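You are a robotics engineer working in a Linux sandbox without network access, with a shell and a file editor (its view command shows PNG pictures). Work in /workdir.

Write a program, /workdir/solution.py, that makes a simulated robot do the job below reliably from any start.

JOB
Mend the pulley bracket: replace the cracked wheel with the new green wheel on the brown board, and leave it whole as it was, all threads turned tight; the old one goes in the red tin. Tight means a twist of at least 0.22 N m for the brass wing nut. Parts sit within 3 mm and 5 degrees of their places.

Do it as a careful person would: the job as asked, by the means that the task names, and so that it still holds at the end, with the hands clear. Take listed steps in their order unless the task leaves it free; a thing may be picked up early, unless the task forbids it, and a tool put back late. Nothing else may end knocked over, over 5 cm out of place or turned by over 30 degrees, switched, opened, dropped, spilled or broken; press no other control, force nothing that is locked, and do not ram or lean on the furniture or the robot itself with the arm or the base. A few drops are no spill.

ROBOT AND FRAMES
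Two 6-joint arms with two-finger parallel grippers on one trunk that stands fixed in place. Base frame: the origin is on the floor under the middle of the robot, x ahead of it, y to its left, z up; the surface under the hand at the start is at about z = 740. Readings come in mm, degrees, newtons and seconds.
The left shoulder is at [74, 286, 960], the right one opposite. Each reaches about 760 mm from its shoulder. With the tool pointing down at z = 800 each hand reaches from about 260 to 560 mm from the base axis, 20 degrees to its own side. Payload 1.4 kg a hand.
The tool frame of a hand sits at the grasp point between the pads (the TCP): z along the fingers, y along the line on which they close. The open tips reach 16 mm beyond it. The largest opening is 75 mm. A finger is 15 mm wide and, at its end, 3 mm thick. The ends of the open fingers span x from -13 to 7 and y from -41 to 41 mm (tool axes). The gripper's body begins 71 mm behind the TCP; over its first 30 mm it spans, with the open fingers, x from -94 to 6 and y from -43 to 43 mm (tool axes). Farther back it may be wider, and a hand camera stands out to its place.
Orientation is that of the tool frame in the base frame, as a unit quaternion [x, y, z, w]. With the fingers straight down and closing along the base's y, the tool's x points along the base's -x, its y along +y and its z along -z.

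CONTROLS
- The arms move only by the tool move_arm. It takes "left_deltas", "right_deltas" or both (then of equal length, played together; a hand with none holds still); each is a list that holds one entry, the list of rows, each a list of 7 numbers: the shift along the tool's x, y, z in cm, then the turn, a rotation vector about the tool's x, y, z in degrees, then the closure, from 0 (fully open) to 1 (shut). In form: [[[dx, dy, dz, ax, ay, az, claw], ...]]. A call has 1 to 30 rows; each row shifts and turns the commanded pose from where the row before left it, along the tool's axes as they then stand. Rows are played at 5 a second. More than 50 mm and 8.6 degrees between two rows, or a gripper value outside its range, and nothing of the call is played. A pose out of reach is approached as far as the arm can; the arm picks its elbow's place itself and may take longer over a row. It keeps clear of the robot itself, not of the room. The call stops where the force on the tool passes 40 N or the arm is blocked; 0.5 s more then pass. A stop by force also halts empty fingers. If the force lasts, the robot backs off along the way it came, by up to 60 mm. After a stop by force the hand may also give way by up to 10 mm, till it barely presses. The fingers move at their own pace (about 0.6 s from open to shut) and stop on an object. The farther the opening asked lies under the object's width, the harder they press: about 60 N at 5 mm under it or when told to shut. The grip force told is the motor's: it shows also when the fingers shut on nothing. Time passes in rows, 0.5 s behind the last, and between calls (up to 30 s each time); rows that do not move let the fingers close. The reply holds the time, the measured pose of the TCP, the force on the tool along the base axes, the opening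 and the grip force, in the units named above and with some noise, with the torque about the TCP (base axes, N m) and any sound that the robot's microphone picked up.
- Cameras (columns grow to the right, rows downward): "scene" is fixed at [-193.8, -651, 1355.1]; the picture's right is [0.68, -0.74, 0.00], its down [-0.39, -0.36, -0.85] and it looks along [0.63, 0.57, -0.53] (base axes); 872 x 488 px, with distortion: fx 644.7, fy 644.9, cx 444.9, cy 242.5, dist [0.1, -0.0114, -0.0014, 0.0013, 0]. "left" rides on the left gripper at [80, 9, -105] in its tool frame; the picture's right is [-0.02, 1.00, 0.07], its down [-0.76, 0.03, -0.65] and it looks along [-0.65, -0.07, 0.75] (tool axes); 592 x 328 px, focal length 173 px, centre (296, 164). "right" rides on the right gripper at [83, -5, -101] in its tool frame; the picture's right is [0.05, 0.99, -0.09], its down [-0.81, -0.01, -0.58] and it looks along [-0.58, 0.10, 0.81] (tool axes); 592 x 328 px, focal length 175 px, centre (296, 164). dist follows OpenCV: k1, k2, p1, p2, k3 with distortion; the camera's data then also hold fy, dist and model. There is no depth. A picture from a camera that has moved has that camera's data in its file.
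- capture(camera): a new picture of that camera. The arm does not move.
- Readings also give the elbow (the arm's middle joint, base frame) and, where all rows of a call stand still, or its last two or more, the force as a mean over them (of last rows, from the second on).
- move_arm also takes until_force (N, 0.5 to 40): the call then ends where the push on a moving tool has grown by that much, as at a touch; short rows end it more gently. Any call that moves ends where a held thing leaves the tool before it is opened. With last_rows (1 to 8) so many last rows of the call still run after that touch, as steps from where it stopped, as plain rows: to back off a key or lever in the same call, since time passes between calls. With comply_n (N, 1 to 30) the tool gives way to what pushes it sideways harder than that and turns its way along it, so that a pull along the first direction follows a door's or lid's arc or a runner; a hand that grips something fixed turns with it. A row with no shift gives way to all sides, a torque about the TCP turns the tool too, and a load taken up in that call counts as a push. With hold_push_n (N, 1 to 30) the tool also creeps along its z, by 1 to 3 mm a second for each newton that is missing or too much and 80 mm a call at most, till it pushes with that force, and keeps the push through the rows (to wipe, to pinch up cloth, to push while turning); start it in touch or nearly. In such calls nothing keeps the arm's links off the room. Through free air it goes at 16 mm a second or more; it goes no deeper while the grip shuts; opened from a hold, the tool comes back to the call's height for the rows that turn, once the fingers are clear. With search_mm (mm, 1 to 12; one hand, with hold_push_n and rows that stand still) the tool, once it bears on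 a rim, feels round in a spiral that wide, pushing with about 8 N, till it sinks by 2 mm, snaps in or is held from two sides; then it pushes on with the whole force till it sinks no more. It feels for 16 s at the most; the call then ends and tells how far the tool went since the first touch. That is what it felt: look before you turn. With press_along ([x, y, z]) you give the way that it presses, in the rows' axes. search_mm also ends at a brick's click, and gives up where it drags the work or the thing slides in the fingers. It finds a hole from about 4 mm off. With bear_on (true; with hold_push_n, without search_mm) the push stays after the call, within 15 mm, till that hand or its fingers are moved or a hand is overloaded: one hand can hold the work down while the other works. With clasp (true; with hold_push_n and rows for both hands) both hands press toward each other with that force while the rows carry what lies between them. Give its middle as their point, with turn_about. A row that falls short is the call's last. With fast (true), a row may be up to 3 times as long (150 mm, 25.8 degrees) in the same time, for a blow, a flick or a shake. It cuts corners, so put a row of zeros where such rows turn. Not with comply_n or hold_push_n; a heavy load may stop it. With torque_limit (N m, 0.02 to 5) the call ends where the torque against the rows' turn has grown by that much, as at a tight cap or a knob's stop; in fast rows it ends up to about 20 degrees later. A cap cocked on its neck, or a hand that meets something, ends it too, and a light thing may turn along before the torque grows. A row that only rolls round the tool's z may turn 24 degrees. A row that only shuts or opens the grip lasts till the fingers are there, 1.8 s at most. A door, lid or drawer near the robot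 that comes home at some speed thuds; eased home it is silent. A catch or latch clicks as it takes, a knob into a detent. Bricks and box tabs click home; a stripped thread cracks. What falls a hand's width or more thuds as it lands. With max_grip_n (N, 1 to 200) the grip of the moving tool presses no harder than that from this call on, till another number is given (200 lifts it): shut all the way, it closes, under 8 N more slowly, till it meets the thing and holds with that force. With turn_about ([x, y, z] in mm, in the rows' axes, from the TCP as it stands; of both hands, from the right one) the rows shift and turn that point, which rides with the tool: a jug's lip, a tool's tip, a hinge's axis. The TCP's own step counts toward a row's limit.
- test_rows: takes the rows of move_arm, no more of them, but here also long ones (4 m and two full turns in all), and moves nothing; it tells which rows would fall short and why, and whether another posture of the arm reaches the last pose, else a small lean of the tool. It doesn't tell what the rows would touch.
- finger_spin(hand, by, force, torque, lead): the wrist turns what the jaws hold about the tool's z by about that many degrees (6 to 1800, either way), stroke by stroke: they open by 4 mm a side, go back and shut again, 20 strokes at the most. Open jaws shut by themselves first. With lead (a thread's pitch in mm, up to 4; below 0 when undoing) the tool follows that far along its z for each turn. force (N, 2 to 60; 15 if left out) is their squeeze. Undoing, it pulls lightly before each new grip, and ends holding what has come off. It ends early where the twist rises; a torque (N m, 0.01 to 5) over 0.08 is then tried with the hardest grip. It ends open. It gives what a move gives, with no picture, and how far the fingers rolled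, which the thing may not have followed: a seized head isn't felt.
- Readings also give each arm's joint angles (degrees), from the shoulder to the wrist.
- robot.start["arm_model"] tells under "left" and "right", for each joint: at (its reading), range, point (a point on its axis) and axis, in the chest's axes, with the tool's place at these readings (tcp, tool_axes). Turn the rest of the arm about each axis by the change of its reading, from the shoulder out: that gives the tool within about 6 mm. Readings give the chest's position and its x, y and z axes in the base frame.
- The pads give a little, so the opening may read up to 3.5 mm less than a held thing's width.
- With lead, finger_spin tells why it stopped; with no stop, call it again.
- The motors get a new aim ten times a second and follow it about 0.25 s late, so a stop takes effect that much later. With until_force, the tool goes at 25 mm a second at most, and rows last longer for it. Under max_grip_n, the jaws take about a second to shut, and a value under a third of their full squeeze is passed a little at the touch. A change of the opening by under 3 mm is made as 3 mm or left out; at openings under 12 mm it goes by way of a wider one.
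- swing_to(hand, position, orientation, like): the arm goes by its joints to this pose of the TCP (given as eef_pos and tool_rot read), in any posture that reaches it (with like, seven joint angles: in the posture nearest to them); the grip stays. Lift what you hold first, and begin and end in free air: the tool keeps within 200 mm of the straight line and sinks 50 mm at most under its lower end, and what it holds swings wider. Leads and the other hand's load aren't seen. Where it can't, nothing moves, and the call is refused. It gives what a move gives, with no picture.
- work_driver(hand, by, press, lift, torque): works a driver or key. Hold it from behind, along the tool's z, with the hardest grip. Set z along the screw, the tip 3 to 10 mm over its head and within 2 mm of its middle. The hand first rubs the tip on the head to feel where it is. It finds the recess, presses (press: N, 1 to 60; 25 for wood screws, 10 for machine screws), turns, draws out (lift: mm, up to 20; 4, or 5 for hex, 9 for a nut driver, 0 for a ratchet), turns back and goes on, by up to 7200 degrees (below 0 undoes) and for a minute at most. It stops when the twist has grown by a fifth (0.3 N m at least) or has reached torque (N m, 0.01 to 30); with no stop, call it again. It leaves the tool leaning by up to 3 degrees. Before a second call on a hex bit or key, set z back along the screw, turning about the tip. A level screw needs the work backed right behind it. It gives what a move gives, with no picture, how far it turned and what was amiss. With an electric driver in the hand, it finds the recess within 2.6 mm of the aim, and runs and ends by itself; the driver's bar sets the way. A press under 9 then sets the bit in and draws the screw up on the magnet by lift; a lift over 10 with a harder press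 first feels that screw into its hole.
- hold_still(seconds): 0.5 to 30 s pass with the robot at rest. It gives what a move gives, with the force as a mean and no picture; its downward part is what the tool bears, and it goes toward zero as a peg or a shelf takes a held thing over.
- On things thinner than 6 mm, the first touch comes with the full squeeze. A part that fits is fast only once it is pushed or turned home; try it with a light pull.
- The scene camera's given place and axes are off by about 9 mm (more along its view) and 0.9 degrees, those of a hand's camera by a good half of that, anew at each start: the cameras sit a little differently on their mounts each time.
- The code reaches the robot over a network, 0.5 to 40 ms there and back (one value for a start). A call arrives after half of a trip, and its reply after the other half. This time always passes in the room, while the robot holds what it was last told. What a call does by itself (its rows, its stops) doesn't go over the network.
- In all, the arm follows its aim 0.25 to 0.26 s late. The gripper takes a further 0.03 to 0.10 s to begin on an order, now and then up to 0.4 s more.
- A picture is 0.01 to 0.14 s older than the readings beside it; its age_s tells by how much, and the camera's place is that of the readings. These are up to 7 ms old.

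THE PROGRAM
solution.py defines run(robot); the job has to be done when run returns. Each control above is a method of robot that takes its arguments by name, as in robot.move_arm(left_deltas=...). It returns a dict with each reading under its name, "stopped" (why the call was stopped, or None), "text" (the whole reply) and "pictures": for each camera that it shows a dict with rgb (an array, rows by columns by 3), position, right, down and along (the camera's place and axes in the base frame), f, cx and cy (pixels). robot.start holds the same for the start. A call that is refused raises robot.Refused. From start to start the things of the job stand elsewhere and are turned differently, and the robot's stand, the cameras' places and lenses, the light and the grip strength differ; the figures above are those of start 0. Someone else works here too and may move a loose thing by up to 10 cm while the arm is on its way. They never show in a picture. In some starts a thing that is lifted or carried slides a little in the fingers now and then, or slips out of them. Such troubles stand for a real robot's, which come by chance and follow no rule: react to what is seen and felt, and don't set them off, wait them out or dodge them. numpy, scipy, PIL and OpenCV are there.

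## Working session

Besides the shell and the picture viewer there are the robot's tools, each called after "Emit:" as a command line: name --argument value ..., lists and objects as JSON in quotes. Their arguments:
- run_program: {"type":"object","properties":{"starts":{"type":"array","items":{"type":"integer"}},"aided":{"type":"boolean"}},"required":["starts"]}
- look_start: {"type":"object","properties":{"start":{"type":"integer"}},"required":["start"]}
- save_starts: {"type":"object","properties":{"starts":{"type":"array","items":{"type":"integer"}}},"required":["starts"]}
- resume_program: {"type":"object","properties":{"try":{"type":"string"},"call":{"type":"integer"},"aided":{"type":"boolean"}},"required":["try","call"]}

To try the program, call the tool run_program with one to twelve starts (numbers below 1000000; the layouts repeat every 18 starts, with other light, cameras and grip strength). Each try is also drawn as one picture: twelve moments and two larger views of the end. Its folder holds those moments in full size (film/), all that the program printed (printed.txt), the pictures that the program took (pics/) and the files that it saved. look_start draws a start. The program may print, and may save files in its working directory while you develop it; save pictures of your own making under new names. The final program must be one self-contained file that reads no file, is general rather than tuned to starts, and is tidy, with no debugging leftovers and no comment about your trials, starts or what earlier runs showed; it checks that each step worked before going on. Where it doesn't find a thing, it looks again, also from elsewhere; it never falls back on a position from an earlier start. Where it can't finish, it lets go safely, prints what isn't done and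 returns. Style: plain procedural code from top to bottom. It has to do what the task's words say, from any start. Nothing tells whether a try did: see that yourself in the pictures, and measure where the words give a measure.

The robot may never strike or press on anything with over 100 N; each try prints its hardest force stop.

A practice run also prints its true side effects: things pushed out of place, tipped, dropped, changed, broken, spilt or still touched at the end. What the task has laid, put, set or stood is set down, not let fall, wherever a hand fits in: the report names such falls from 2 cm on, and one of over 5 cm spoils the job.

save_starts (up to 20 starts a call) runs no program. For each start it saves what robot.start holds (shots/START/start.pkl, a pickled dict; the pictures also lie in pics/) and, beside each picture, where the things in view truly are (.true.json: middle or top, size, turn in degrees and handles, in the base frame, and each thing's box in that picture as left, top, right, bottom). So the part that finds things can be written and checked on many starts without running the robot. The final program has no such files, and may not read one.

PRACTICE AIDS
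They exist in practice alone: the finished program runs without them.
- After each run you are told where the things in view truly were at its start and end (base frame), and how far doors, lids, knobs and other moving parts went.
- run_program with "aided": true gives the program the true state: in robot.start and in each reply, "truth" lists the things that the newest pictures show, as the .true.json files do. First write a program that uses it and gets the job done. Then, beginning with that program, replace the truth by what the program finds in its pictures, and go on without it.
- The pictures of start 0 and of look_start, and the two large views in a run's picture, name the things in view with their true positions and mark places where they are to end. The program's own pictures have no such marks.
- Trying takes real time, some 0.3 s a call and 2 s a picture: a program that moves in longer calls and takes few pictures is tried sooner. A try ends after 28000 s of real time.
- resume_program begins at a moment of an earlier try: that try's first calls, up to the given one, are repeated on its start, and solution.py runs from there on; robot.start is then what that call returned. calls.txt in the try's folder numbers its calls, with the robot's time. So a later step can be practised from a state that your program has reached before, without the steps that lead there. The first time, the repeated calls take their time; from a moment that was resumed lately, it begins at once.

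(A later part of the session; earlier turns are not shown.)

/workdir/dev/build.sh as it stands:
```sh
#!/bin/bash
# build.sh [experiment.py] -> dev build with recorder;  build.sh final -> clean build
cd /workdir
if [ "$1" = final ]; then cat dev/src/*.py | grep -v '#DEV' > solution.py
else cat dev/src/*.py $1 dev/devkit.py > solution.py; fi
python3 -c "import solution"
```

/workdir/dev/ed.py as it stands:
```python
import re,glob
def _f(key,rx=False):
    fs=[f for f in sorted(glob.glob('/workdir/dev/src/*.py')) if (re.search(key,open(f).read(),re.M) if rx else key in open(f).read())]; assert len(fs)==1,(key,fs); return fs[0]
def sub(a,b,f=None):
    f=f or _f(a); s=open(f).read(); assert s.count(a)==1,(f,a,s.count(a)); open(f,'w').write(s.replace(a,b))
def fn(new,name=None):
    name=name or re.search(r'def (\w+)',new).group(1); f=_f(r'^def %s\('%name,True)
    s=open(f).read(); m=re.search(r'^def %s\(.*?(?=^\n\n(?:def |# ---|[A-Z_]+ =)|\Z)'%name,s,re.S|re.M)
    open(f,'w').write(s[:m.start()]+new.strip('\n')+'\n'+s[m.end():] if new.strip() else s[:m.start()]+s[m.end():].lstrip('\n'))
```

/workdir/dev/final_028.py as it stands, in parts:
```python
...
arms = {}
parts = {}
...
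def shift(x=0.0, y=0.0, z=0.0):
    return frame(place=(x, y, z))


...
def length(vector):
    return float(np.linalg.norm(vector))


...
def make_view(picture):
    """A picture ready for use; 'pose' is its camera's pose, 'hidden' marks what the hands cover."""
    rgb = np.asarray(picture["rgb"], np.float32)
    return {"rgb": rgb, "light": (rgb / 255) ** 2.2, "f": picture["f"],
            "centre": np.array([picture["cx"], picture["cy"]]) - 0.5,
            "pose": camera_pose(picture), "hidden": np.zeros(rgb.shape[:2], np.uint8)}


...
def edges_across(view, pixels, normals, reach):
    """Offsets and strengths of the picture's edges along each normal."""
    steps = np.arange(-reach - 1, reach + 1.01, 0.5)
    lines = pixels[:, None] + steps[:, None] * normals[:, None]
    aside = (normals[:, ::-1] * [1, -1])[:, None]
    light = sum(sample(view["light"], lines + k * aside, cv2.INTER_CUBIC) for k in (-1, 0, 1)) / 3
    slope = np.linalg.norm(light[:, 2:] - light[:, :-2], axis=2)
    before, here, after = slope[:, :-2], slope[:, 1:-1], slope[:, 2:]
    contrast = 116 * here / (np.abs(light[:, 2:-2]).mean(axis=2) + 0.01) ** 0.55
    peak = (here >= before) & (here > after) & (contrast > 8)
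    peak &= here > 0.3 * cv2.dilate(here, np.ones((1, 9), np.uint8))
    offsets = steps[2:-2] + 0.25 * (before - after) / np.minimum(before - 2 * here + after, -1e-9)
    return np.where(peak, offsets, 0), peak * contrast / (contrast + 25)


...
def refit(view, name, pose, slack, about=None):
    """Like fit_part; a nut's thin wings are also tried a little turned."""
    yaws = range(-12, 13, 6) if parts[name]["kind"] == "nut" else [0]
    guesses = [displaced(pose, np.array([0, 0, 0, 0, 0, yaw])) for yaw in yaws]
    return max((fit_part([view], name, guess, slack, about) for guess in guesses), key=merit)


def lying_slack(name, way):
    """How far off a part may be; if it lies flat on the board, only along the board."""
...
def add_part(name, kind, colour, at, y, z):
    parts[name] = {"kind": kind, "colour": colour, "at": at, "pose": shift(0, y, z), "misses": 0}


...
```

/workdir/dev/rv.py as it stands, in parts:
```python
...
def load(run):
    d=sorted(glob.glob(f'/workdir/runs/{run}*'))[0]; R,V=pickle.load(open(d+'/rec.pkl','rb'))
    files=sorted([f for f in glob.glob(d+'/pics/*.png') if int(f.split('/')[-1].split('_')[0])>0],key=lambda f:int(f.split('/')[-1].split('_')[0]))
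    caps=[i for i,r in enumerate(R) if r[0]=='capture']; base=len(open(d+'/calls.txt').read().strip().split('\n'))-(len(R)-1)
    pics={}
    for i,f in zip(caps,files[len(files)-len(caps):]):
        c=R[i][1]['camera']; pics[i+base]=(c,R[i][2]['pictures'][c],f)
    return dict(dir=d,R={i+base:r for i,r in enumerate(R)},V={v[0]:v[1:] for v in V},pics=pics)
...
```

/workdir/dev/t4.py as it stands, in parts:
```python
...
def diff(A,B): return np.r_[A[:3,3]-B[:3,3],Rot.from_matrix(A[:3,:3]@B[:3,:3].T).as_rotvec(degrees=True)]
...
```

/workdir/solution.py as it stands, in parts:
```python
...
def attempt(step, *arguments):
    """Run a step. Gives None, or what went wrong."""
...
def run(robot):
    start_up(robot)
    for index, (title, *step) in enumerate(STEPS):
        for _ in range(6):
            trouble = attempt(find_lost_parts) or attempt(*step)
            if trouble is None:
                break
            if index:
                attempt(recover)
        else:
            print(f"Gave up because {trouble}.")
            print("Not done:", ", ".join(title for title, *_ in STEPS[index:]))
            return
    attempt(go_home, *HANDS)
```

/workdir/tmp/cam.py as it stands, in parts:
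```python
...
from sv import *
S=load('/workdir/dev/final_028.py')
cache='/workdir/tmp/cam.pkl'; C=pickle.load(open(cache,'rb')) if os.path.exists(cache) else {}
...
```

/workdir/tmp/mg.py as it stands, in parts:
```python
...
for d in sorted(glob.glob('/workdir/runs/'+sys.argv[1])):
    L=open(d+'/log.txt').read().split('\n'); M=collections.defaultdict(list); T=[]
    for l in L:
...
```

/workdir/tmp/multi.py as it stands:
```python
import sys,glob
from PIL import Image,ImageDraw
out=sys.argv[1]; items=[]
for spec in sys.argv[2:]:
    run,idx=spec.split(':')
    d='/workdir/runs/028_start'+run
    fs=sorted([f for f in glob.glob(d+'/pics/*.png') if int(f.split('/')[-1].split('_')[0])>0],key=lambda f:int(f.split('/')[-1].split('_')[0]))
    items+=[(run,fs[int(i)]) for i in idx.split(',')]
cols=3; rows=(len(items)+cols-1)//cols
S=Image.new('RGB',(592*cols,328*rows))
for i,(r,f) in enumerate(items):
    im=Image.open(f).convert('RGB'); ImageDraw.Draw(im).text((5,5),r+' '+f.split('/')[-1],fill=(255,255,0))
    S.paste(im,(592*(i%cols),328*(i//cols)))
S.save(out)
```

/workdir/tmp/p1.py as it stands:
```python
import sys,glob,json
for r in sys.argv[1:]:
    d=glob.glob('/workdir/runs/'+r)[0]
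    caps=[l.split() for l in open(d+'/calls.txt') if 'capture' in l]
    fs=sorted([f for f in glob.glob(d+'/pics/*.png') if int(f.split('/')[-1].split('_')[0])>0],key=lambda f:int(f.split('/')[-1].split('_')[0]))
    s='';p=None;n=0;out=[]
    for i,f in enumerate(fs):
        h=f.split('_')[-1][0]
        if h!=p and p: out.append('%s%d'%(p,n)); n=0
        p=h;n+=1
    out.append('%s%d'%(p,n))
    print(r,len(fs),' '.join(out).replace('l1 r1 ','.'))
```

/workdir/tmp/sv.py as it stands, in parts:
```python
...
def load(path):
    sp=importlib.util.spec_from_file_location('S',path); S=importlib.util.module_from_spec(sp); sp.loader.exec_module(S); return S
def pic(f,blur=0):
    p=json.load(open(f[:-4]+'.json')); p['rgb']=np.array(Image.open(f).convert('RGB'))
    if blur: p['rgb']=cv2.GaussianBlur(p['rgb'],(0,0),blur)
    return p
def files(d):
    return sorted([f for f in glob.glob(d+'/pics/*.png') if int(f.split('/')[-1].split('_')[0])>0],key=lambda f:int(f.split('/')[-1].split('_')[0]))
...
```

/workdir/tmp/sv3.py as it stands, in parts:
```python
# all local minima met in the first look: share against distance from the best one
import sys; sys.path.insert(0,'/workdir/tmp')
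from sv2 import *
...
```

```bash
cd /workdir && grep -h "examine .*cap" runs/038_*/log.txt | cut -c1-70; cat > tmp/th.py <<'E'
import sys,re; sys.path.insert(0,'/workdir/tmp')
from sv import *
src=open('/workdir/dev/final_028.py').read().replace('(contrast > 8)','(contrast > view["faint"])')
open('/workdir/tmp/S_th.py','w').write(src); S=load('/workdir/tmp/S_th.py')
def grain(view):
    light=cv2.blur(view['light'],(1,3)); slope=np.linalg.norm(np.diff(light,axis=1),axis=2)
    return np.median(116*slope/(light[:,1:].mean(axis=2)+0.01)**0.55)
rows=[]
for d in sorted(glob.glob('/workdir/runs/038_*')):
    REC,VIEWS=pickle.load(open(d+'/rec.pkl','rb')); fs=files(d)
    caps=[i for i,r in enumerate(REC) if r[0]=='capture']; V={v[0]:v for v in VIEWS}
    for l in open(d+'/log.txt'):
        m=re.match(r'\[(\d+) \d+s\] see (\w+ cap) (\S+) \d+ \[(.*?)\] .* err \[(.*?)\]',l)
        if not m or int(m[1]) not in V: continue
        n=int(m[1]); view=S.make_view(pic(fs[caps.index(n)])); view['pose']=V[n][1]
        view['hidden']=np.unpackbits(V[n][3]).reshape(328,592)
        true=np.array(m[4].split(),float)-np.array(m[5].split(),float)
        S.parts.clear(); S.add_part('c','cap','black','board',0,0)
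        for h in S.HANDS: S.arms[h]={'load':None}
        row=[int(d[-4:]),m[2][0]=='r',grain(view)]
        for th in (8,6,5,4,3):
            view['faint']=th; sh=[]
            for dx,dy in ((0,0),(0,22),(0,-22),(-22,0)):
                S.parts['c']['pose']=S.shift(true[0]+dx,true[1]+dy,0)
                p,s,c=S.refit(view,'c',S.parts['c']['pose'],S.lying_slack('c',3)); sh.append(s)
                if not dx and not dy: e=S.length(p[:2,3]-true[:2])
            row+=[sh[0],max(sh[1:]),e]
        rows.append(row)
R=np.array(rows)
print('start hand grain | thresholds 8 6 5 4 3: least true share/most false share/worst error')
for k in sorted({(r[0],r[1]) for r in R},key=lambda k:np.mean(R[(R[:,0]==k[0])&(R[:,1]==k[1]),2])):
    r=R[(R[:,0]==k[0])&(R[:,1]==k[1])]
    print('%d%s %.1f |'%(k[0],'lr'[int(k[1])],r[:,2].mean()),'  '.join('%d/%d/%.1f'%(100*r[:,i].min(),100*r[:,i+1].max(),r[:,i+2].max()) for i in range(3,18,3)))
E
python3 tmp/th.py
```

```text
[79 143s] examine right cap [-107. -200.    6.] 1.00 83 [-107.7 -199.2
[525 777s] examine right cap [-108. -269.    6.] 1.00 83 [-108.1 -268.
start hand grain | thresholds 8 6 5 4 3: least true share/most false share/worst error
2034r 1.0 | 82/11/0.9  84/11/0.9  84/19/0.9  84/36/0.9  84/51/0.9
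1003r 1.0 | 41/8/1.6  47/8/1.6  51/12/1.6  58/62/1.6  66/79/1.6
2052l 1.1 | 48/19/1.5  56/19/1.3  60/19/1.3  72/41/1.0  75/36/1.0
2029l 1.1 | 72/13/0.9  77/17/0.9  79/22/0.9  76/35/0.9  79/48/0.9
1003l 1.1 | 52/7/0.8  71/7/0.8  76/18/0.9  78/43/0.9  78/62/0.9
1017r 1.1 | 57/13/1.5  70/13/1.5  71/13/1.5  80/33/1.5  80/53/1.5
2092l 1.2 | 12/9/1.1  30/10/1.1  42/13/1.1  49/17/1.1  53/37/1.1
2012r 1.4 | 85/11/1.6  85/17/1.6  85/25/1.6  83/33/1.6  83/53/1.6
2026l 1.4 | 40/23/0.9  59/23/0.8  72/23/0.8  76/24/0.8  79/44/0.8
2062l 1.4 | 46/11/0.8  70/11/0.8  74/13/0.8  78/28/0.8  80/56/0.8
2026r 1.4 | 56/11/0.8  62/18/0.8  77/29/0.9  80/55/0.8  89/74/0.9
2091l 1.6 | 73/13/0.9  77/23/0.9  76/39/0.9  76/44/0.9  76/53/0.9
2034l 1.6 | 52/23/1.0  70/23/0.8  73/34/0.9  78/38/0.9  73/56/0.9
2008r 1.7 | 59/12/0.4  77/11/0.4  79/28/0.4  80/43/0.4  80/58/0.4
2029r 1.8 | 78/34/1.2  78/34/1.2  78/41/1.2  78/82/1.2  78/54/1.2
2091r 1.8 | 79/14/0.7  79/22/0.7  78/36/0.7  78/52/0.7  83/66/0.7
2033r 2.0 | 78/13/1.7  81/17/1.7  83/41/1.7  83/52/1.7  83/63/1.7
2092r 2.0 | 43/12/1.0  58/23/1.0  63/42/1.0  72/48/1.0  77/64/1.0
1017l 2.0 | 64/10/0.6  70/14/0.6  74/26/0.6  70/38/0.6  75/59/0.6
2008l 2.2 | 47/11/1.5  53/20/1.6  61/26/1.6  68/52/1.6  76/59/1.6
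2052r 2.3 | 72/27/0.5  79/55/0.5  82/53/0.5  82/60/0.5  82/81/0.5
2062r 2.4 | 58/11/0.7  74/42/0.7  80/57/0.7  80/57/0.7  80/64/0.7
2012l 2.7 | 69/15/0.3  77/30/0.4  85/45/0.4  85/63/0.4  85/70/0.4
2033l 2.7 | 23/15/0.8  38/34/0.8  42/45/0.8  49/56/0.8  56/66/0.8
```

```bash
cd /workdir && python3 - <<'E'
import sys; sys.path.insert(0,'/workdir/dev')
from ed import *
sub('''            if index:
                attempt(recover)
''','''            print(f"While trying to {title}: {trouble}.")
            if index:
                attempt(recover)
''')
E
dev/build.sh final && python3 dev/lint.py && diff dev/final_028.py solution.py; cp solution.py dev/final_039.py; rm -rf dev/src_039; cp -r dev/src dev/src_039; md5sum solution.py; grep -nE "truth|open\(|pickle|note\(|DEV" solution.py
```

```text
1825 lines 79445 chars
undefined []
822,823c822,825
<     """Look over the table till the hand's camera has found its own fingers and the bracket."""
<     arm, side = arms[hand], SIDE[hand]
---
>     """Look over the table till the hand's camera has found its own fingers and the bracket.
> 
>     A merely fair fit, as in a blurred or dim picture, counts once another view bears it out."""
>     arm, side, fair = arms[hand], SIDE[hand], []
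830c832
<         for guess in bracket_guesses(view, ROUGH_TABLE_HEIGHT - TABLE):
---
>         for guess in fair + bracket_guesses(view, ROUGH_TABLE_HEIGHT - TABLE):
838c840
<         if fingers > 0.7 and share > 0.82 and count > 250:
---
>         if fingers > 0.7 and share > 0.62 and count > 250:
840,842c842,847
<             arm["errors"][:4] = [*board[:3, 3], heading(board[:, 0])]
<             learn_pose(hand, pose @ inverse(arm["mount"]))
<             return
---
>             place = np.r_[board[:3, 3], heading(board[:, 0])]
>             if share > 0.82 or any(length(place - other) < 20 for other in fair):
>                 arm.update(errors=np.r_[place, np.zeros(6)], sightings=[])
>                 learn_pose(hand, pose @ inverse(arm["mount"]))
>                 return
>             fair.append(place)
1811a1817
>             print(f"While trying to {title}: {trouble}.")
e7f7f1ef6e6ad5e85a9ad649b59f0500  solution.py
```

Emit:
run_program --starts '[3000,3001,3002,3003,3004,3005,3006,3007,3008,3009,3010,3011]'

```text
start 3000: the program ran to its end; ended at 739 s after 558 calls; force stops 0; side effects: none; picture: runs/039_start3000/film.png
truly, at the start (base frame, mm): green wheel middle [487.0, 73.0, 760.0], turned -93.0 degrees; green wheel middle [483.0, 8.0, 760.0], turned -93.0 degrees; green wheel middle [437.0, -354.0, 754.0], turned 151.0 degrees; green wheel middle [477.0, -124.0, 760.0], turned -93.0 degrees; keeper bar middle [482.0, -25.0, 773.0], turned -93.0 degrees; brass wing nut middle [489.0, 129.0, 787.0], turned -93.0 degrees; thread cap middle [489.0, 129.0, 810.0], turned -93.0 degrees; brass wing nut middle [474.0, -180.0, 787.0], turned -93.0 degrees; thread cap middle [474.0, -180.0, 810.0], turned -93.0 degrees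; cracked wheel middle [480.0, -58.0, 760.0], turned -93.0 degrees; red tin top [452.0, 310.0, 750.0], turned 161.0 degrees; brown board middle [442.0, -23.0, 745.0], turned -93.0 degrees; washing line bracket middle [482.0, -25.0, 781.0], turned -93.0 degrees; red tin middle [452.0, 310.0, 761.0], turned 161.0 degrees; pulley bracket leaflet middle [673.0, -63.0, 870.0], turned -95.0 degrees
truly, at the end (base frame, mm): green wheel middle [487.0, 74.0, 760.0], turned -93.0 degrees; green wheel middle [483.0, 8.0, 760.0], turned -93.0 degrees; green wheel middle [479.0, -59.0, 760.0], turned -169.0 degrees; green wheel middle [476.0, -124.0, 760.0], turned -93.0 degrees; keeper bar middle [481.0, -24.0, 773.0], turned -93.0 degrees; brass wing nut middle [489.0, 130.0, 787.0], turned 162.0 degrees; thread cap middle [489.0, 130.0, 810.0], turned -108.0 degrees; brass wing nut middle [473.0, -180.0, 787.0], turned 17.0 degrees; thread cap middle [473.0, -180.0, 810.0], turned -72.0 degrees; cracked wheel middle [454.0, 311.0, 758.0], turned -27.0 degrees; red tin top [452.0, 310.0, 750.0], turned 161.0 degrees; red tin middle [452.0, 310.0, 761.0], turned 161.0 degrees; washing line bracket middle [481.0, -25.0, 781.0], turned -93.0 degrees; brown board middle [442.0, -24.0, 745.0], turned -93.0 degrees; pulley bracket leaflet middle [673.0, -63.0, 870.0], turned -95.0 degrees

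start 3001: the program ran to its end; ended at 1029 s after 915 calls; force stops 0; side effects: none; picture: runs/039_start3001/film.png
truly, at the start (base frame, mm): green wheel middle [519.0, 25.0, 772.0], turned -102.0 degrees; green wheel middle [505.0, -39.0, 772.0], turned -102.0 degrees; green wheel middle [426.0, -414.0, 766.0], turned 28.0 degrees; green wheel middle [477.0, -168.0, 772.0], turned -102.0 degrees; keeper bar middle [498.0, -71.0, 785.0], turned -102.0 degrees; brass wing nut middle [531.0, 80.0, 799.0], turned -102.0 degrees; thread cap middle [531.0, 80.0, 822.0], turned -102.0 degrees; brass wing nut middle [465.0, -223.0, 799.0], turned -102.0 degrees; thread cap middle [465.0, -223.0, 822.0], turned -102.0 degrees; cracked wheel middle [491.0, -104.0, 772.0], turned -102.0 degrees; red tin top [538.0, 250.0, 762.0], turned 2.0 degrees; washing line bracket middle [498.0, -71.0, 793.0], turned -102.0 degrees; brown board middle [459.0, -63.0, 757.0], turned -102.0 degrees; red tin middle [538.0, 250.0, 773.0], turned 2.0 degrees
truly, at the end (base frame, mm): green wheel middle [520.0, 26.0, 772.0], turned -102.0 degrees; green wheel middle [506.0, -39.0, 772.0], turned -102.0 degrees; green wheel middle [491.0, -103.0, 772.0], turned 70.0 degrees; green wheel middle [477.0, -168.0, 772.0], turned -102.0 degrees; keeper bar middle [500.0, -70.0, 785.0], turned -102.0 degrees; brass wing nut middle [532.0, 81.0, 799.0], turned 154.0 degrees; thread cap middle [532.0, 81.0, 822.0], turned -116.0 degrees; brass wing nut middle [465.0, -222.0, 799.0], turned 9.0 degrees; thread cap middle [465.0, -222.0, 822.0], turned -86.0 degrees; cracked wheel middle [536.0, 254.0, 770.0], turned -91.0 degrees; red tin middle [538.0, 251.0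, 773.0], turned 1.0 degrees; washing line bracket middle [499.0, -71.0, 793.0], turned -102.0 degrees; brown board middle [459.0, -63.0, 757.0], turned -102.0 degrees; pulley bracket leaflet middle [672.0, -141.0, 882.0], turned -103.0 degrees
While trying to put the keeper bar back: the bar would not go on.
While trying to push the right cap on: the right cap is no longer where it was.

start 3002: the program ran to its end; ended at 776 s after 555 calls; force stops 0; side effects: none; picture: runs/039_start3002/film.png
truly, at the start (base frame, mm): green wheel middle [489.0, 66.0, 771.0], turned -99.0 degrees; green wheel middle [478.0, 1.0, 771.0], turned -99.0 degrees; green wheel middle [526.0, -367.0, 757.0], turned -95.0 degrees; green wheel middle [457.0, -129.0, 771.0], turned -99.0 degrees; keeper bar middle [473.0, -32.0, 785.0], turned -99.0 degrees; brass wing nut middle [498.0, 121.0, 799.0], turned -99.0 degrees; thread cap middle [498.0, 121.0, 821.0], turned -99.0 degrees; brass wing nut middle [448.0, -185.0, 799.0], turned -99.0 degrees; thread cap middle [448.0, -185.0, 821.0], turned -99.0 degrees; cracked wheel middle [467.0, -64.0, 771.0], turned -99.0 degrees; red tin top [508.0, 326.0, 761.0], turned -56.0 degrees; washing line bracket middle [473.0, -32.0, 792.0], turned -99.0 degrees; brown board middle [433.0, -25.0, 756.0], turned -99.0 degrees; red tin middle [508.0, 326.0, 772.0], turned -56.0 degrees; pulley bracket leaflet middle [679.0, -23.0, 882.0], turned -94.0 degrees
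truly, at the end (base frame, mm): green wheel middle [489.0, 66.0, 771.0], turned -99.0 degrees; green wheel middle [479.0, 1.0, 771.0], turned -99.0 degrees; green wheel middle [467.0, -64.0, 771.0], turned -56.0 degrees; green wheel middle [457.0, -129.0, 771.0], turned -99.0 degrees; keeper bar middle [474.0, -32.0, 785.0], turned -99.0 degrees; brass wing nut middle [499.0, 121.0, 799.0], turned 154.0 degrees; thread cap middle [499.0, 121.0, 821.0], turned -110.0 degrees; brass wing nut middle [448.0, -185.0, 799.0], turned 19.0 degrees; thread cap middle [448.0, -185.0, 821.0], turned -74.0 degrees; cracked wheel middle [507.0, 326.0, 769.0], turned -28.0 degrees; red tin middle [508.0, 326.0, 772.0], turned -56.0 degrees; washing line bracket middle [473.0, -32.0, 792.0], turned -99.0 degrees; brown board middle [433.0, -25.0, 756.0], turned -99.0 degrees; pulley bracket leaflet middle [679.0, -23.0, 882.0], turned -94.0 degrees

start 3003: the program ran to its end; ended at 724 s after 548 calls; force stops 0; side effects: none; picture: runs/039_start3003/film.png
truly, at the start (base frame, mm): green wheel middle [455.0, 102.0, 767.0], turned -85.0 degrees; green wheel middle [460.0, 36.0, 767.0], turned -85.0 degrees; green wheel middle [498.0, -330.0, 761.0], turned -131.0 degrees; green wheel middle [471.0, -96.0, 767.0], turned -85.0 degrees; keeper bar middle [463.0, 3.0, 781.0], turned -85.0 degrees; brass wing nut middle [450.0, 158.0, 795.0], turned -85.0 degrees; thread cap middle [450.0, 158.0, 818.0], turned -85.0 degrees; brass wing nut middle [476.0, -151.0, 795.0], turned -85.0 degrees; thread cap middle [476.0, -151.0, 818.0], turned -85.0 degrees; cracked wheel middle [465.0, -30.0, 767.0], turned -85.0 degrees; red tin top [411.0,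 316.0, 757.0], turned -82.0 degrees; washing line bracket middle [463.0, 3.0, 788.0], turned -85.0 degrees; red tin middle [411.0, 316.0, 768.0], turned -82.0 degrees; brown board middle [423.0, 0.0, 752.0], turned -85.0 degrees; pulley bracket leaflet middle [663.0, 66.0, 878.0], turned -81.0 degrees; hall door middle [19.0, -795.0, 1004.0], turned to 0.0 degrees (shut 0.0, open 100.0)
truly, at the end (base frame, mm): green wheel middle [454.0, 102.0, 767.0], turned -85.0 degrees; green wheel middle [460.0, 36.0, 767.0], turned -85.0 degrees; green wheel middle [465.0, -29.0, 767.0], turned -93.0 degrees; green wheel middle [470.0, -96.0, 767.0], turned -85.0 degrees; keeper bar middle [463.0, 4.0, 781.0], turned -85.0 degrees; brass wing nut middle [450.0, 158.0, 795.0], turned 157.0 degrees; thread cap middle [450.0, 158.0, 818.0], turned -112.0 degrees; brass wing nut middle [475.0, -151.0, 795.0], turned 20.0 degrees; thread cap middle [475.0, -151.0, 818.0], turned -69.0 degrees; cracked wheel middle [409.0, 315.0, 765.0], turned -38.0 degrees; red tin middle [411.0, 316.0, 768.0], turned -82.0 degrees; washing line bracket middle [462.0, 3.0, 788.0], turned -85.0 degrees; brown board middle [423.0, 0.0, 752.0], turned -85.0 degrees; pulley bracket leaflet middle [663.0, 66.0, 878.0], turned -81.0 degrees
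truly, parts that move: hall door turns from 0 (shut) to 100 (open) degrees: 0 at the start, 0 to 0 on the way, 0 at the end

start 3004: the program ran to its end; ended at 749 s after 557 calls; force stops 0; side effects: none; picture: runs/039_start3004/film.png
truly, at the start (base frame, mm): green wheel middle [508.0, -14.0, 754.0], turned -89.0 degrees; green wheel middle [509.0, -80.0, 754.0], turned -89.0 degrees; green wheel middle [635.0, -392.0, 740.0], turned -119.0 degrees; green wheel middle [512.0, -212.0, 754.0], turned -89.0 degrees; keeper bar middle [510.0, -113.0, 767.0], turned -89.0 degrees; brass wing nut middle [507.0, 42.0, 781.0], turned -89.0 degrees; thread cap middle [507.0, 42.0, 804.0], turned -89.0 degrees; brass wing nut middle [514.0, -268.0, 781.0], turned -89.0 degrees; thread cap middle [514.0, -268.0, 804.0], turned -89.0 degrees; cracked wheel middle [511.0, -146.0, 754.0], turned -89.0 degrees; red tin top [487.0, 237.0, 744.0], turned -88.0 degrees; red tin middle [487.0, 237.0, 755.0], turned -88.0 degrees; washing line bracket middle [510.0, -113.0, 775.0], turned -89.0 degrees; brown board middle [470.0, -114.0, 739.0], turned -89.0 degrees; hall door middle [19.0, -883.0, 991.0], turned to 0.0 degrees (shut 0.0, open 100.0)
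truly, at the end (base frame, mm): green wheel middle [508.0, -13.0, 754.0], turned -89.0 degrees; green wheel middle [509.0, -79.0, 754.0], turned -89.0 degrees; green wheel middle [511.0, -145.0, 754.0], turned -91.0 degrees; green wheel middle [512.0, -211.0, 754.0], turned -89.0 degrees; keeper bar middle [509.0, -111.0, 767.0], turned -89.0 degrees; brass wing nut middle [507.0, 43.0, 781.0], turned 150.0 degrees; thread cap middle [507.0, 43.0, 804.0], turned -122.0 degrees; brass wing nut middle [513.0, -267.0, 781.0], turned 6.0 degrees; thread cap middle [513.0, -267.0, 804.0], turned -86.0 degrees; cracked wheel middle [490.0, 238.0, 752.0], turned -43.0 degrees; red tin top [487.0, 237.0, 744.0], turned -88.0 degrees; red tin middle [487.0, 237.0, 755.0], turned -88.0 degrees; washing line bracket middle [510.0, -112.0, 775.0], turned -89.0 degrees; brown board middle [470.0, -113.0, 739.0], turned -89.0 degrees; pulley bracket leaflet middle [710.0, -94.0, 864.0], turned -87.0 degrees
truly, parts that move: hall door turns from 0 (shut) to 100 (open) degrees: 0 at the start, 0 to 0 on the way, 0 at the end

start 3005: the program ran to its end; ended at 821 s after 628 calls; force stops 0; side effects: none; picture: runs/039_start3005/film.png
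truly, at the start (base frame, mm): green wheel middle [489.0, 124.0, 752.0], turned -81.0 degrees; green wheel middle [499.0, 59.0, 752.0], turned -81.0 degrees; green wheel middle [543.0, -292.0, 746.0], turned 160.0 degrees; green wheel middle [520.0, -71.0, 752.0], turned -81.0 degrees; keeper bar middle [504.0, 26.0, 766.0], turned -81.0 degrees; brass wing nut middle [480.0, 179.0, 780.0], turned -81.0 degrees; thread cap middle [480.0, 179.0, 802.0], turned -81.0 degrees; brass wing nut middle [529.0, -127.0, 780.0], turned -81.0 degrees; thread cap middle [529.0, -127.0, 802.0], turned -81.0 degrees; cracked wheel middle [510.0, -6.0, 752.0], turned -81.0 degrees; red tin top [428.0, 369.0, 742.0], turned -61.0 degrees; washing line bracket middle [504.0, 26.0, 773.0], turned -81.0 degrees; red tin middle [428.0, 369.0, 753.0], turned -61.0 degrees; brown board middle [465.0, 20.0, 737.0], turned -81.0 degrees; pulley bracket leaflet middle [682.0, 76.0, 863.0], turned -82.0 degrees
truly, at the end (base frame, mm): green wheel middle [489.0, 124.0, 752.0], turned -81.0 degrees; green wheel middle [500.0, 59.0, 752.0], turned -81.0 degrees; green wheel middle [510.0, -7.0, 752.0], turned -167.0 degrees; green wheel middle [520.0, -72.0, 752.0], turned -81.0 degrees; keeper bar middle [505.0, 27.0, 766.0], turned -81.0 degrees; brass wing nut middle [481.0, 179.0, 780.0], turned 164.0 degrees; thread cap middle [481.0, 179.0, 802.0], turned -106.0 degrees; brass wing nut middle [529.0, -127.0, 780.0], turned 19.0 degrees; thread cap middle [529.0, -127.0, 802.0], turned -70.0 degrees; cracked wheel middle [428.0, 369.0, 750.0], turned -17.0 degrees; red tin top [428.0, 369.0, 742.0], turned -61.0 degrees; red tin middle [428.0, 369.0, 753.0], turned -61.0 degrees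; washing line bracket middle [505.0, 26.0, 773.0], turned -81.0 degrees; brown board middle [465.0, 20.0, 737.0], turned -81.0 degrees; pulley bracket leaflet middle [682.0, 76.0, 863.0], turned -82.0 degrees
While trying to lift the keeper bar off: a part slipped out of the fingers.
While trying to put the keeper bar back: the bar is no longer where it was.

start 3006: the program ran to its end; ended at 780 s after 575 calls; force stops 0; side effects: none; picture: runs/039_start3006/film.png
truly, at the start (base frame, mm): green wheel middle [496.0, -67.0, 762.0], turned -96.0 degrees; green wheel middle [490.0, -133.0, 762.0], turned -96.0 degrees; green wheel middle [503.0, -438.0, 756.0], turned -116.0 degrees; green wheel middle [477.0, -264.0, 762.0], turned -96.0 degrees; keeper bar middle [487.0, -165.0, 775.0], turned -96.0 degrees; brass wing nut middle [502.0, -11.0, 789.0], turned -96.0 degrees; thread cap middle [502.0, -11.0, 812.0], turned -96.0 degrees; brass wing nut middle [471.0, -320.0, 789.0], turned -96.0 degrees; thread cap middle [471.0, -320.0, 812.0], turned -96.0 degrees; cracked wheel middle [483.0, -198.0, 762.0], turned -96.0 degrees; red tin top [483.0, 184.0, 752.0], turned 38.0 degrees; brown board middle [447.0, -161.0, 747.0], turned -96.0 degrees; washing line bracket middle [487.0, -165.0, 783.0], turned -96.0 degrees; red tin middle [483.0, 184.0, 763.0], turned 38.0 degrees; pulley bracket leaflet middle [692.0, -174.0, 872.0], turned -100.0 degrees
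truly, at the end (base frame, mm): green wheel middle [496.0, -67.0, 762.0], turned -96.0 degrees; green wheel middle [489.0, -132.0, 762.0], turned -96.0 degrees; green wheel middle [483.0, -197.0, 762.0], turned -87.0 degrees; green wheel middle [476.0, -264.0, 762.0], turned -96.0 degrees; keeper bar middle [487.0, -166.0, 775.0], turned -96.0 degrees; brass wing nut middle [502.0, -11.0, 789.0], turned 143.0 degrees; thread cap middle [502.0, -11.0, 812.0], turned -118.0 degrees; brass wing nut middle [470.0, -319.0, 789.0], turned 1.0 degrees; thread cap middle [470.0, -319.0, 812.0], turned -93.0 degrees; cracked wheel middle [482.0, 182.0, 760.0], turned -68.0 degrees; red tin middle [484.0, 184.0, 763.0], turned 38.0 degrees; washing line bracket middle [486.0, -165.0, 783.0], turned -96.0 degrees; brown board middle [447.0, -161.0, 747.0], turned -96.0 degrees; pulley bracket leaflet middle [692.0, -174.0, 872.0], turned -100.0 degrees

start 3007: the program ran to its end; ended at 879 s after 690 calls; force stops 0; side effects: none; picture: runs/039_start3007/film.png
truly, at the start (base frame, mm): green wheel middle [528.0, -55.0, 756.0], turned -100.0 degrees; green wheel middle [516.0, -120.0, 756.0], turned -100.0 degrees; green wheel middle [499.0, -508.0, 750.0], turned -98.0 degrees; green wheel middle [492.0, -250.0, 756.0], turned -100.0 degrees; keeper bar middle [510.0, -152.0, 770.0], turned -100.0 degrees; brass wing nut middle [538.0, 0.0, 784.0], turned -100.0 degrees; thread cap middle [538.0, 0.0, 807.0], turned -100.0 degrees; brass wing nut middle [482.0, -305.0, 784.0], turned -100.0 degrees; thread cap middle [482.0, -305.0, 807.0], turned -100.0 degrees; cracked wheel middle [504.0, -185.0, 756.0], turned -100.0 degrees; red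 tin top [529.0, 200.0, 746.0], turned -166.0 degrees; brown board middle [470.0, -145.0, 741.0], turned -100.0 degrees; washing line bracket middle [510.0, -152.0, 777.0], turned -100.0 degrees; red tin middle [529.0, 200.0, 757.0], turned -166.0 degrees; pulley bracket leaflet middle [725.0, -137.0, 867.0], turned -106.0 degrees
truly, at the end (base frame, mm): green wheel middle [527.0, -55.0, 756.0], turned -100.0 degrees; green wheel middle [515.0, -120.0, 756.0], turned -100.0 degrees; green wheel middle [503.0, -185.0, 756.0], turned -57.0 degrees; green wheel middle [491.0, -249.0, 756.0], turned -100.0 degrees; keeper bar middle [509.0, -152.0, 770.0], turned -100.0 degrees; brass wing nut middle [537.0, 0.0, 784.0], turned 143.0 degrees; thread cap middle [537.0, 0.0, 807.0], turned -119.0 degrees; brass wing nut middle [481.0, -304.0, 784.0], turned 0.0 degrees; thread cap middle [481.0, -304.0, 807.0], turned -93.0 degrees; cracked wheel middle [530.0, 201.0, 754.0], turned -67.0 degrees; red tin top [529.0, 200.0, 746.0], turned -166.0 degrees; red tin middle [529.0, 200.0, 757.0], turned -166.0 degrees; washing line bracket middle [509.0, -152.0, 777.0], turned -100.0 degrees; brown board middle [470.0, -145.0, 741.0], turned -100.0 degrees; pulley bracket leaflet middle [725.0, -137.0, 867.0], turned -106.0 degrees
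truly, parts that move: hall door lever turns from 0 (shut) to 40 (open) degrees: -0 at the start, -0 to -0 on the way, -0 at the end
While trying to pull the left cap off: the left cap would not come off.
While trying to put the keeper bar back: a part slipped out of the fingers.
While trying to put the keeper bar back: a part slipped out of the fingers.
While trying to tighten the left nut: the left nut is no longer where it was.

start 3008: the program ran to its end; ended at 748 s after 557 calls; force stops 0; side effects: none; picture: runs/039_start3008/film.png
truly, at the start (base frame, mm): green wheel middle [538.0, 77.0, 756.0], turned -92.0 degrees; green wheel middle [536.0, 11.0, 756.0], turned -92.0 degrees; green wheel middle [477.0, -321.0, 750.0], turned 142.0 degrees; green wheel middle [532.0, -121.0, 756.0], turned -92.0 degrees; keeper bar middle [535.0, -22.0, 769.0], turned -92.0 degrees; brass wing nut middle [539.0, 133.0, 783.0], turned -92.0 degrees; thread cap middle [539.0, 133.0, 806.0], turned -92.0 degrees; brass wing nut middle [531.0, -177.0, 783.0], turned -92.0 degrees; thread cap middle [531.0, -177.0, 806.0], turned -92.0 degrees; cracked wheel middle [534.0, -55.0, 756.0], turned -92.0 degrees; red tin top [515.0, 335.0, 746.0], turned 32.0 degrees; washing line bracket middle [535.0, -22.0, 777.0], turned -92.0 degrees; brown board middle [495.0, -21.0, 741.0], turned -92.0 degrees; red tin middle [515.0, 335.0, 757.0], turned 32.0 degrees; hall door middle [6.0, -767.0, 993.0], turned to 0.0 degrees (shut 0.0, open 100.0)
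truly, at the end (base frame, mm): green wheel middle [537.0, 77.0, 756.0], turned -92.0 degrees; green wheel middle [535.0, 11.0, 756.0], turned -92.0 degrees; green wheel middle [533.0, -55.0, 756.0], turned 171.0 degrees; green wheel middle [531.0, -121.0, 756.0], turned -92.0 degrees; keeper bar middle [535.0, -21.0, 769.0], turned -92.0 degrees; brass wing nut middle [539.0, 133.0, 783.0], turned 161.0 degrees; thread cap middle [539.0, 133.0, 806.0], turned -109.0 degrees; brass wing nut middle [530.0, -177.0, 783.0], turned 15.0 degrees; thread cap middle [530.0, -177.0, 806.0], turned -75.0 degrees; red tin middle [515.0, 335.0, 757.0], turned 32.0 degrees; washing line bracket middle [534.0, -22.0, 777.0], turned -92.0 degrees; brown board middle [495.0, -21.0, 741.0], turned -92.0 degrees; pulley bracket leaflet middle [732.0, 28.0, 866.0], turned -92.0 degrees
truly, parts that move: hall door turns from 0 (shut) to 100 (open) degrees: 0 at the start, 0 to 0 on the way, 0 at the end

start 3009: the program ran to its end; ended at 749 s after 549 calls; force stops 0; side effects: none; picture: runs/039_start3009/film.png
truly, at the start (base frame, mm): green wheel middle [508.0, 112.0, 754.0], turned -92.0 degrees; green wheel middle [506.0, 46.0, 754.0], turned -92.0 degrees; green wheel middle [382.0, -280.0, 748.0], turned 59.0 degrees; green wheel middle [502.0, -86.0, 754.0], turned -92.0 degrees; keeper bar middle [505.0, 13.0, 767.0], turned -92.0 degrees; brass wing nut middle [510.0, 168.0, 781.0], turned -92.0 degrees; thread cap middle [510.0, 168.0, 804.0], turned -92.0 degrees; brass wing nut middle [500.0, -142.0, 781.0], turned -92.0 degrees; thread cap middle [500.0, -142.0, 804.0], turned -92.0 degrees; cracked wheel middle [504.0,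 -20.0, 754.0], turned -92.0 degrees; red tin top [470.0, 347.0, 744.0], turned 0.0 degrees; red tin middle [470.0, 347.0, 755.0], turned 0.0 degrees; hall door middle [-26.0, -730.0, 991.0], turned to 0.0 degrees (shut 0.0, open 100.0)
truly, at the end (base frame, mm): green wheel middle [508.0, 112.0, 754.0], turned -92.0 degrees; green wheel middle [506.0, 46.0, 754.0], turned -92.0 degrees; green wheel middle [503.0, -21.0, 754.0], turned 86.0 degrees; green wheel middle [501.0, -86.0, 754.0], turned -92.0 degrees; keeper bar middle [505.0, 12.0, 767.0], turned -92.0 degrees; brass wing nut middle [510.0, 167.0, 781.0], turned 162.0 degrees; thread cap middle [510.0, 167.0, 804.0], turned -103.0 degrees; brass wing nut middle [500.0, -142.0, 781.0], turned 20.0 degrees; thread cap middle [500.0, -142.0, 804.0], turned -72.0 degrees; cracked wheel middle [467.0, 346.0, 752.0], turned -24.0 degrees; red tin middle [470.0, 347.0, 755.0], turned 0.0 degrees; washing line bracket middle [505.0, 13.0, 775.0], turned -92.0 degrees; brown board middle [465.0, 14.0, 739.0], turned -92.0 degrees; pulley bracket leaflet middle [710.0, 22.0, 864.0], turned -92.0 degrees
truly, parts that move: hall door turns from 0 (shut) to 100 (open) degrees: 0 at the start, 0 to 0 on the way, 0 at the end
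While trying to fit the new wheel: the new wheel is no longer where it was.

start 3010: the program ran to its end; ended at 718 s after 535 calls; force stops 0; side effects: none; picture: runs/039_start3010/film.png
truly, at the start (base frame, mm): green wheel middle [536.0, 59.0, 770.0], turned -90.0 degrees; green wheel middle [536.0, -7.0, 770.0], turned -90.0 degrees; green wheel middle [473.0, -303.0, 764.0], turned -73.0 degrees; green wheel middle [536.0, -139.0, 770.0], turned -90.0 degrees; keeper bar middle [536.0, -40.0, 783.0], turned -90.0 degrees; brass wing nut middle [536.0, 115.0, 797.0], turned -90.0 degrees; thread cap middle [536.0, 115.0, 820.0], turned -90.0 degrees; brass wing nut middle [537.0, -195.0, 797.0], turned -90.0 degrees; thread cap middle [537.0, -195.0, 820.0], turned -90.0 degrees; cracked wheel middle [536.0, -73.0, 770.0], turned -90.0 degrees; red tin top [502.0, 318.0, 760.0], turned -158.0 degrees; washing line bracket middle [536.0, -40.0, 791.0], turned -90.0 degrees; red tin middle [502.0, 318.0, 771.0], turned -158.0 degrees; brown board middle [496.0, -40.0, 755.0], turned -90.0 degrees; hall door middle [31.0, -800.0, 1007.0], turned to 0.0 degrees (shut 0.0, open 100.0)
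truly, at the end (base frame, mm): green wheel middle [536.0, 59.0, 770.0], turned -90.0 degrees; green wheel middle [536.0, -7.0, 770.0], turned -90.0 degrees; green wheel middle [537.0, -73.0, 770.0], turned -47.0 degrees; green wheel middle [536.0, -139.0, 770.0], turned -90.0 degrees; keeper bar middle [537.0, -39.0, 783.0], turned -90.0 degrees; brass wing nut middle [536.0, 116.0, 797.0], turned 161.0 degrees; thread cap middle [536.0, 116.0, 820.0], turned -111.0 degrees; brass wing nut middle [536.0, -195.0, 797.0], turned 14.0 degrees; thread cap middle [536.0, -194.0, 820.0], turned -78.0 degrees; red tin middle [502.0, 318.0, 771.0], turned -158.0 degrees; washing line bracket middle [536.0, -39.0, 791.0], turned -90.0 degrees; brown board middle [496.0, -40.0, 755.0], turned -90.0 degrees; pulley bracket leaflet middle [740.0, -60.0, 880.0], turned -92.0 degrees
truly, parts that move: hall door turns from 0 (shut) to 100 (open) degrees: 0 at the start, 0 to 0 on the way, 0 at the end

start 3011: the program ran to its end; ended at 744 s after 553 calls; force stops 0; side effects: none; picture: runs/039_start3011/film.png
truly, at the start (base frame, mm): green wheel middle [510.0, 110.0, 766.0], turned -84.0 degrees; green wheel middle [517.0, 45.0, 766.0], turned -84.0 degrees; green wheel middle [525.0, -279.0, 760.0], turned -47.0 degrees; green wheel middle [530.0, -87.0, 766.0], turned -84.0 degrees; keeper bar middle [520.0, 12.0, 780.0], turned -84.0 degrees; brass wing nut middle [505.0, 166.0, 794.0], turned -84.0 degrees; thread cap middle [505.0, 166.0, 816.0], turned -84.0 degrees; brass wing nut middle [536.0, -142.0, 794.0], turned -84.0 degrees; thread cap middle [536.0, -142.0, 816.0], turned -84.0 degrees; cracked wheel middle [524.0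, -21.0, 766.0], turned -84.0 degrees; red tin top [451.0, 342.0, 756.0], turned -95.0 degrees; hall door lever middle [377.0, -765.0, 1025.0], turned to -0.0 degrees (shut 0.0, open 40.0); red tin middle [451.0, 342.0, 767.0], turned -95.0 degrees; hall door middle [90.0, -794.0, 1003.0], turned to 0.0 degrees (shut 0.0, open 100.0)
truly, at the end (base frame, mm): green wheel middle [510.0, 110.0, 766.0], turned -84.0 degrees; green wheel middle [516.0, 45.0, 766.0], turned -84.0 degrees; green wheel middle [523.0, -21.0, 766.0], turned -16.0 degrees; green wheel middle [529.0, -87.0, 766.0], turned -84.0 degrees; keeper bar middle [520.0, 11.0, 780.0], turned -85.0 degrees; brass wing nut middle [504.0, 166.0, 794.0], turned 163.0 degrees; thread cap middle [504.0, 166.0, 816.0], turned -112.0 degrees; brass wing nut middle [535.0, -142.0, 794.0], turned 20.0 degrees; thread cap middle [535.0, -142.0, 816.0], turned -71.0 degrees; red tin middle [451.0, 342.0, 767.0], turned -95.0 degrees; washing line bracket middle [520.0, 12.0, 787.0], turned -84.0 degrees; brown board middle [480.0, 8.0, 751.0], turned -84.0 degrees; pulley bracket leaflet middle [731.0, -17.0, 877.0], turned -78.0 degrees
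truly, parts that move: hall door lever turns from 0 (shut) to 40 (open) degrees: -0 at the start, -0 to -0 on the way, -0 at the end; hall door turns from 0 (shut) to 100 (open) degrees: 0 at the start, 0 to 0 on the way, 0 at the end
While trying to tighten the right nut: the right nut is no longer where it was.
```

```bash
cd /workdir
sed -i "s#'/workdir/runs/028_start'+run#glob.glob('/workdir/runs/*_start'+run)[0]#" tmp/multi.py; python3 tmp/p1.py 039_start3001 039_start3005 039_start3007; python3 tmp/multi.py tmp/m4.png 3008:-6 3010:-6 3011:-6 3001:78,79,98
```

```text
039_start3001 202 l3 r3 l4 r6 l2 r3 l2 r2 l3 r9 l10 r1 ....l8 r6 ................................l1 r3 l2 r1 ....l1 r23 l12 r11 l6
039_start3005 144 l3 r3 l4 r6 l2 r3 l2 r2 l3 r9 l10 r1 ...l5 r1 l2 r1 ...l8 r6 l1 r2 l3 r1 ....l1 r13 l12 r6 l14
039_start3007 159 l3 r3 l4 r6 l2 r3 l2 r2 l3 r2 l3 r9 l10 r1 ....l1 r5 l7 r6 ..l1 r5 .l2 r1 .l1 r5 .l2 r1 ....l1 r13 l2 r1 l14 r6 l6
```

View /workdir/tmp/m4.png

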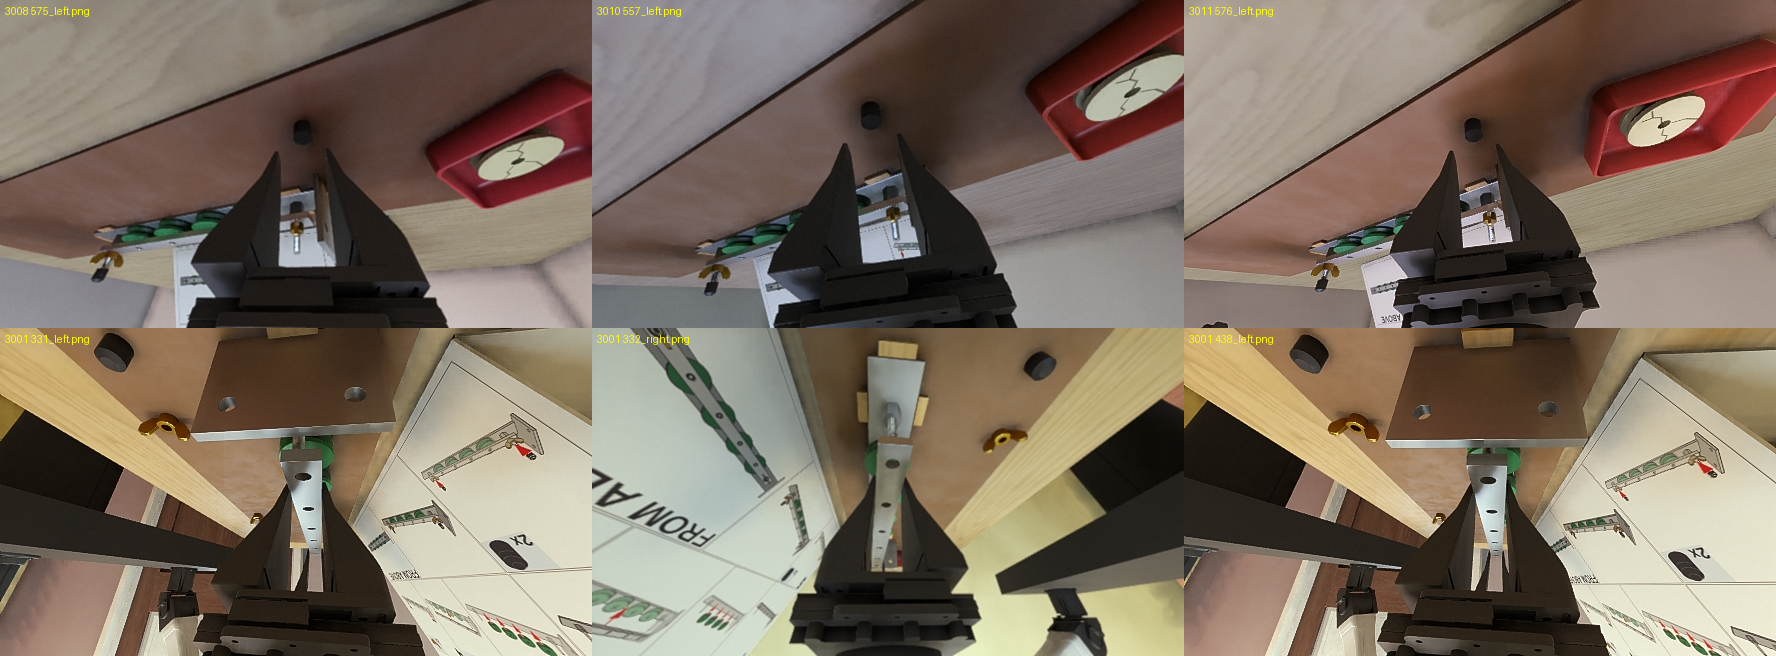

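```bash
cd /workdir && python3 tmp/multi.py tmp/m5.png 3005:54 3007:86,99; md5sum solution.py runs/039_start3011/solution.py
```

```text
e7f7f1ef6e6ad5e85a9ad649b59f0500  solution.py
e7f7f1ef6e6ad5e85a9ad649b59f0500  runs/039_start3011/solution.py
```

View /workdir/tmp/m5.png

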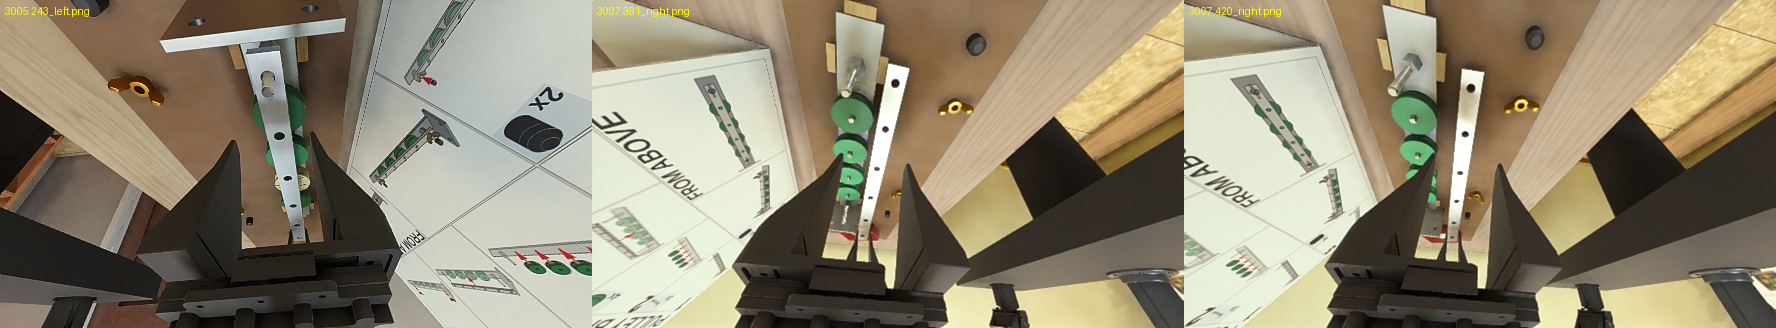

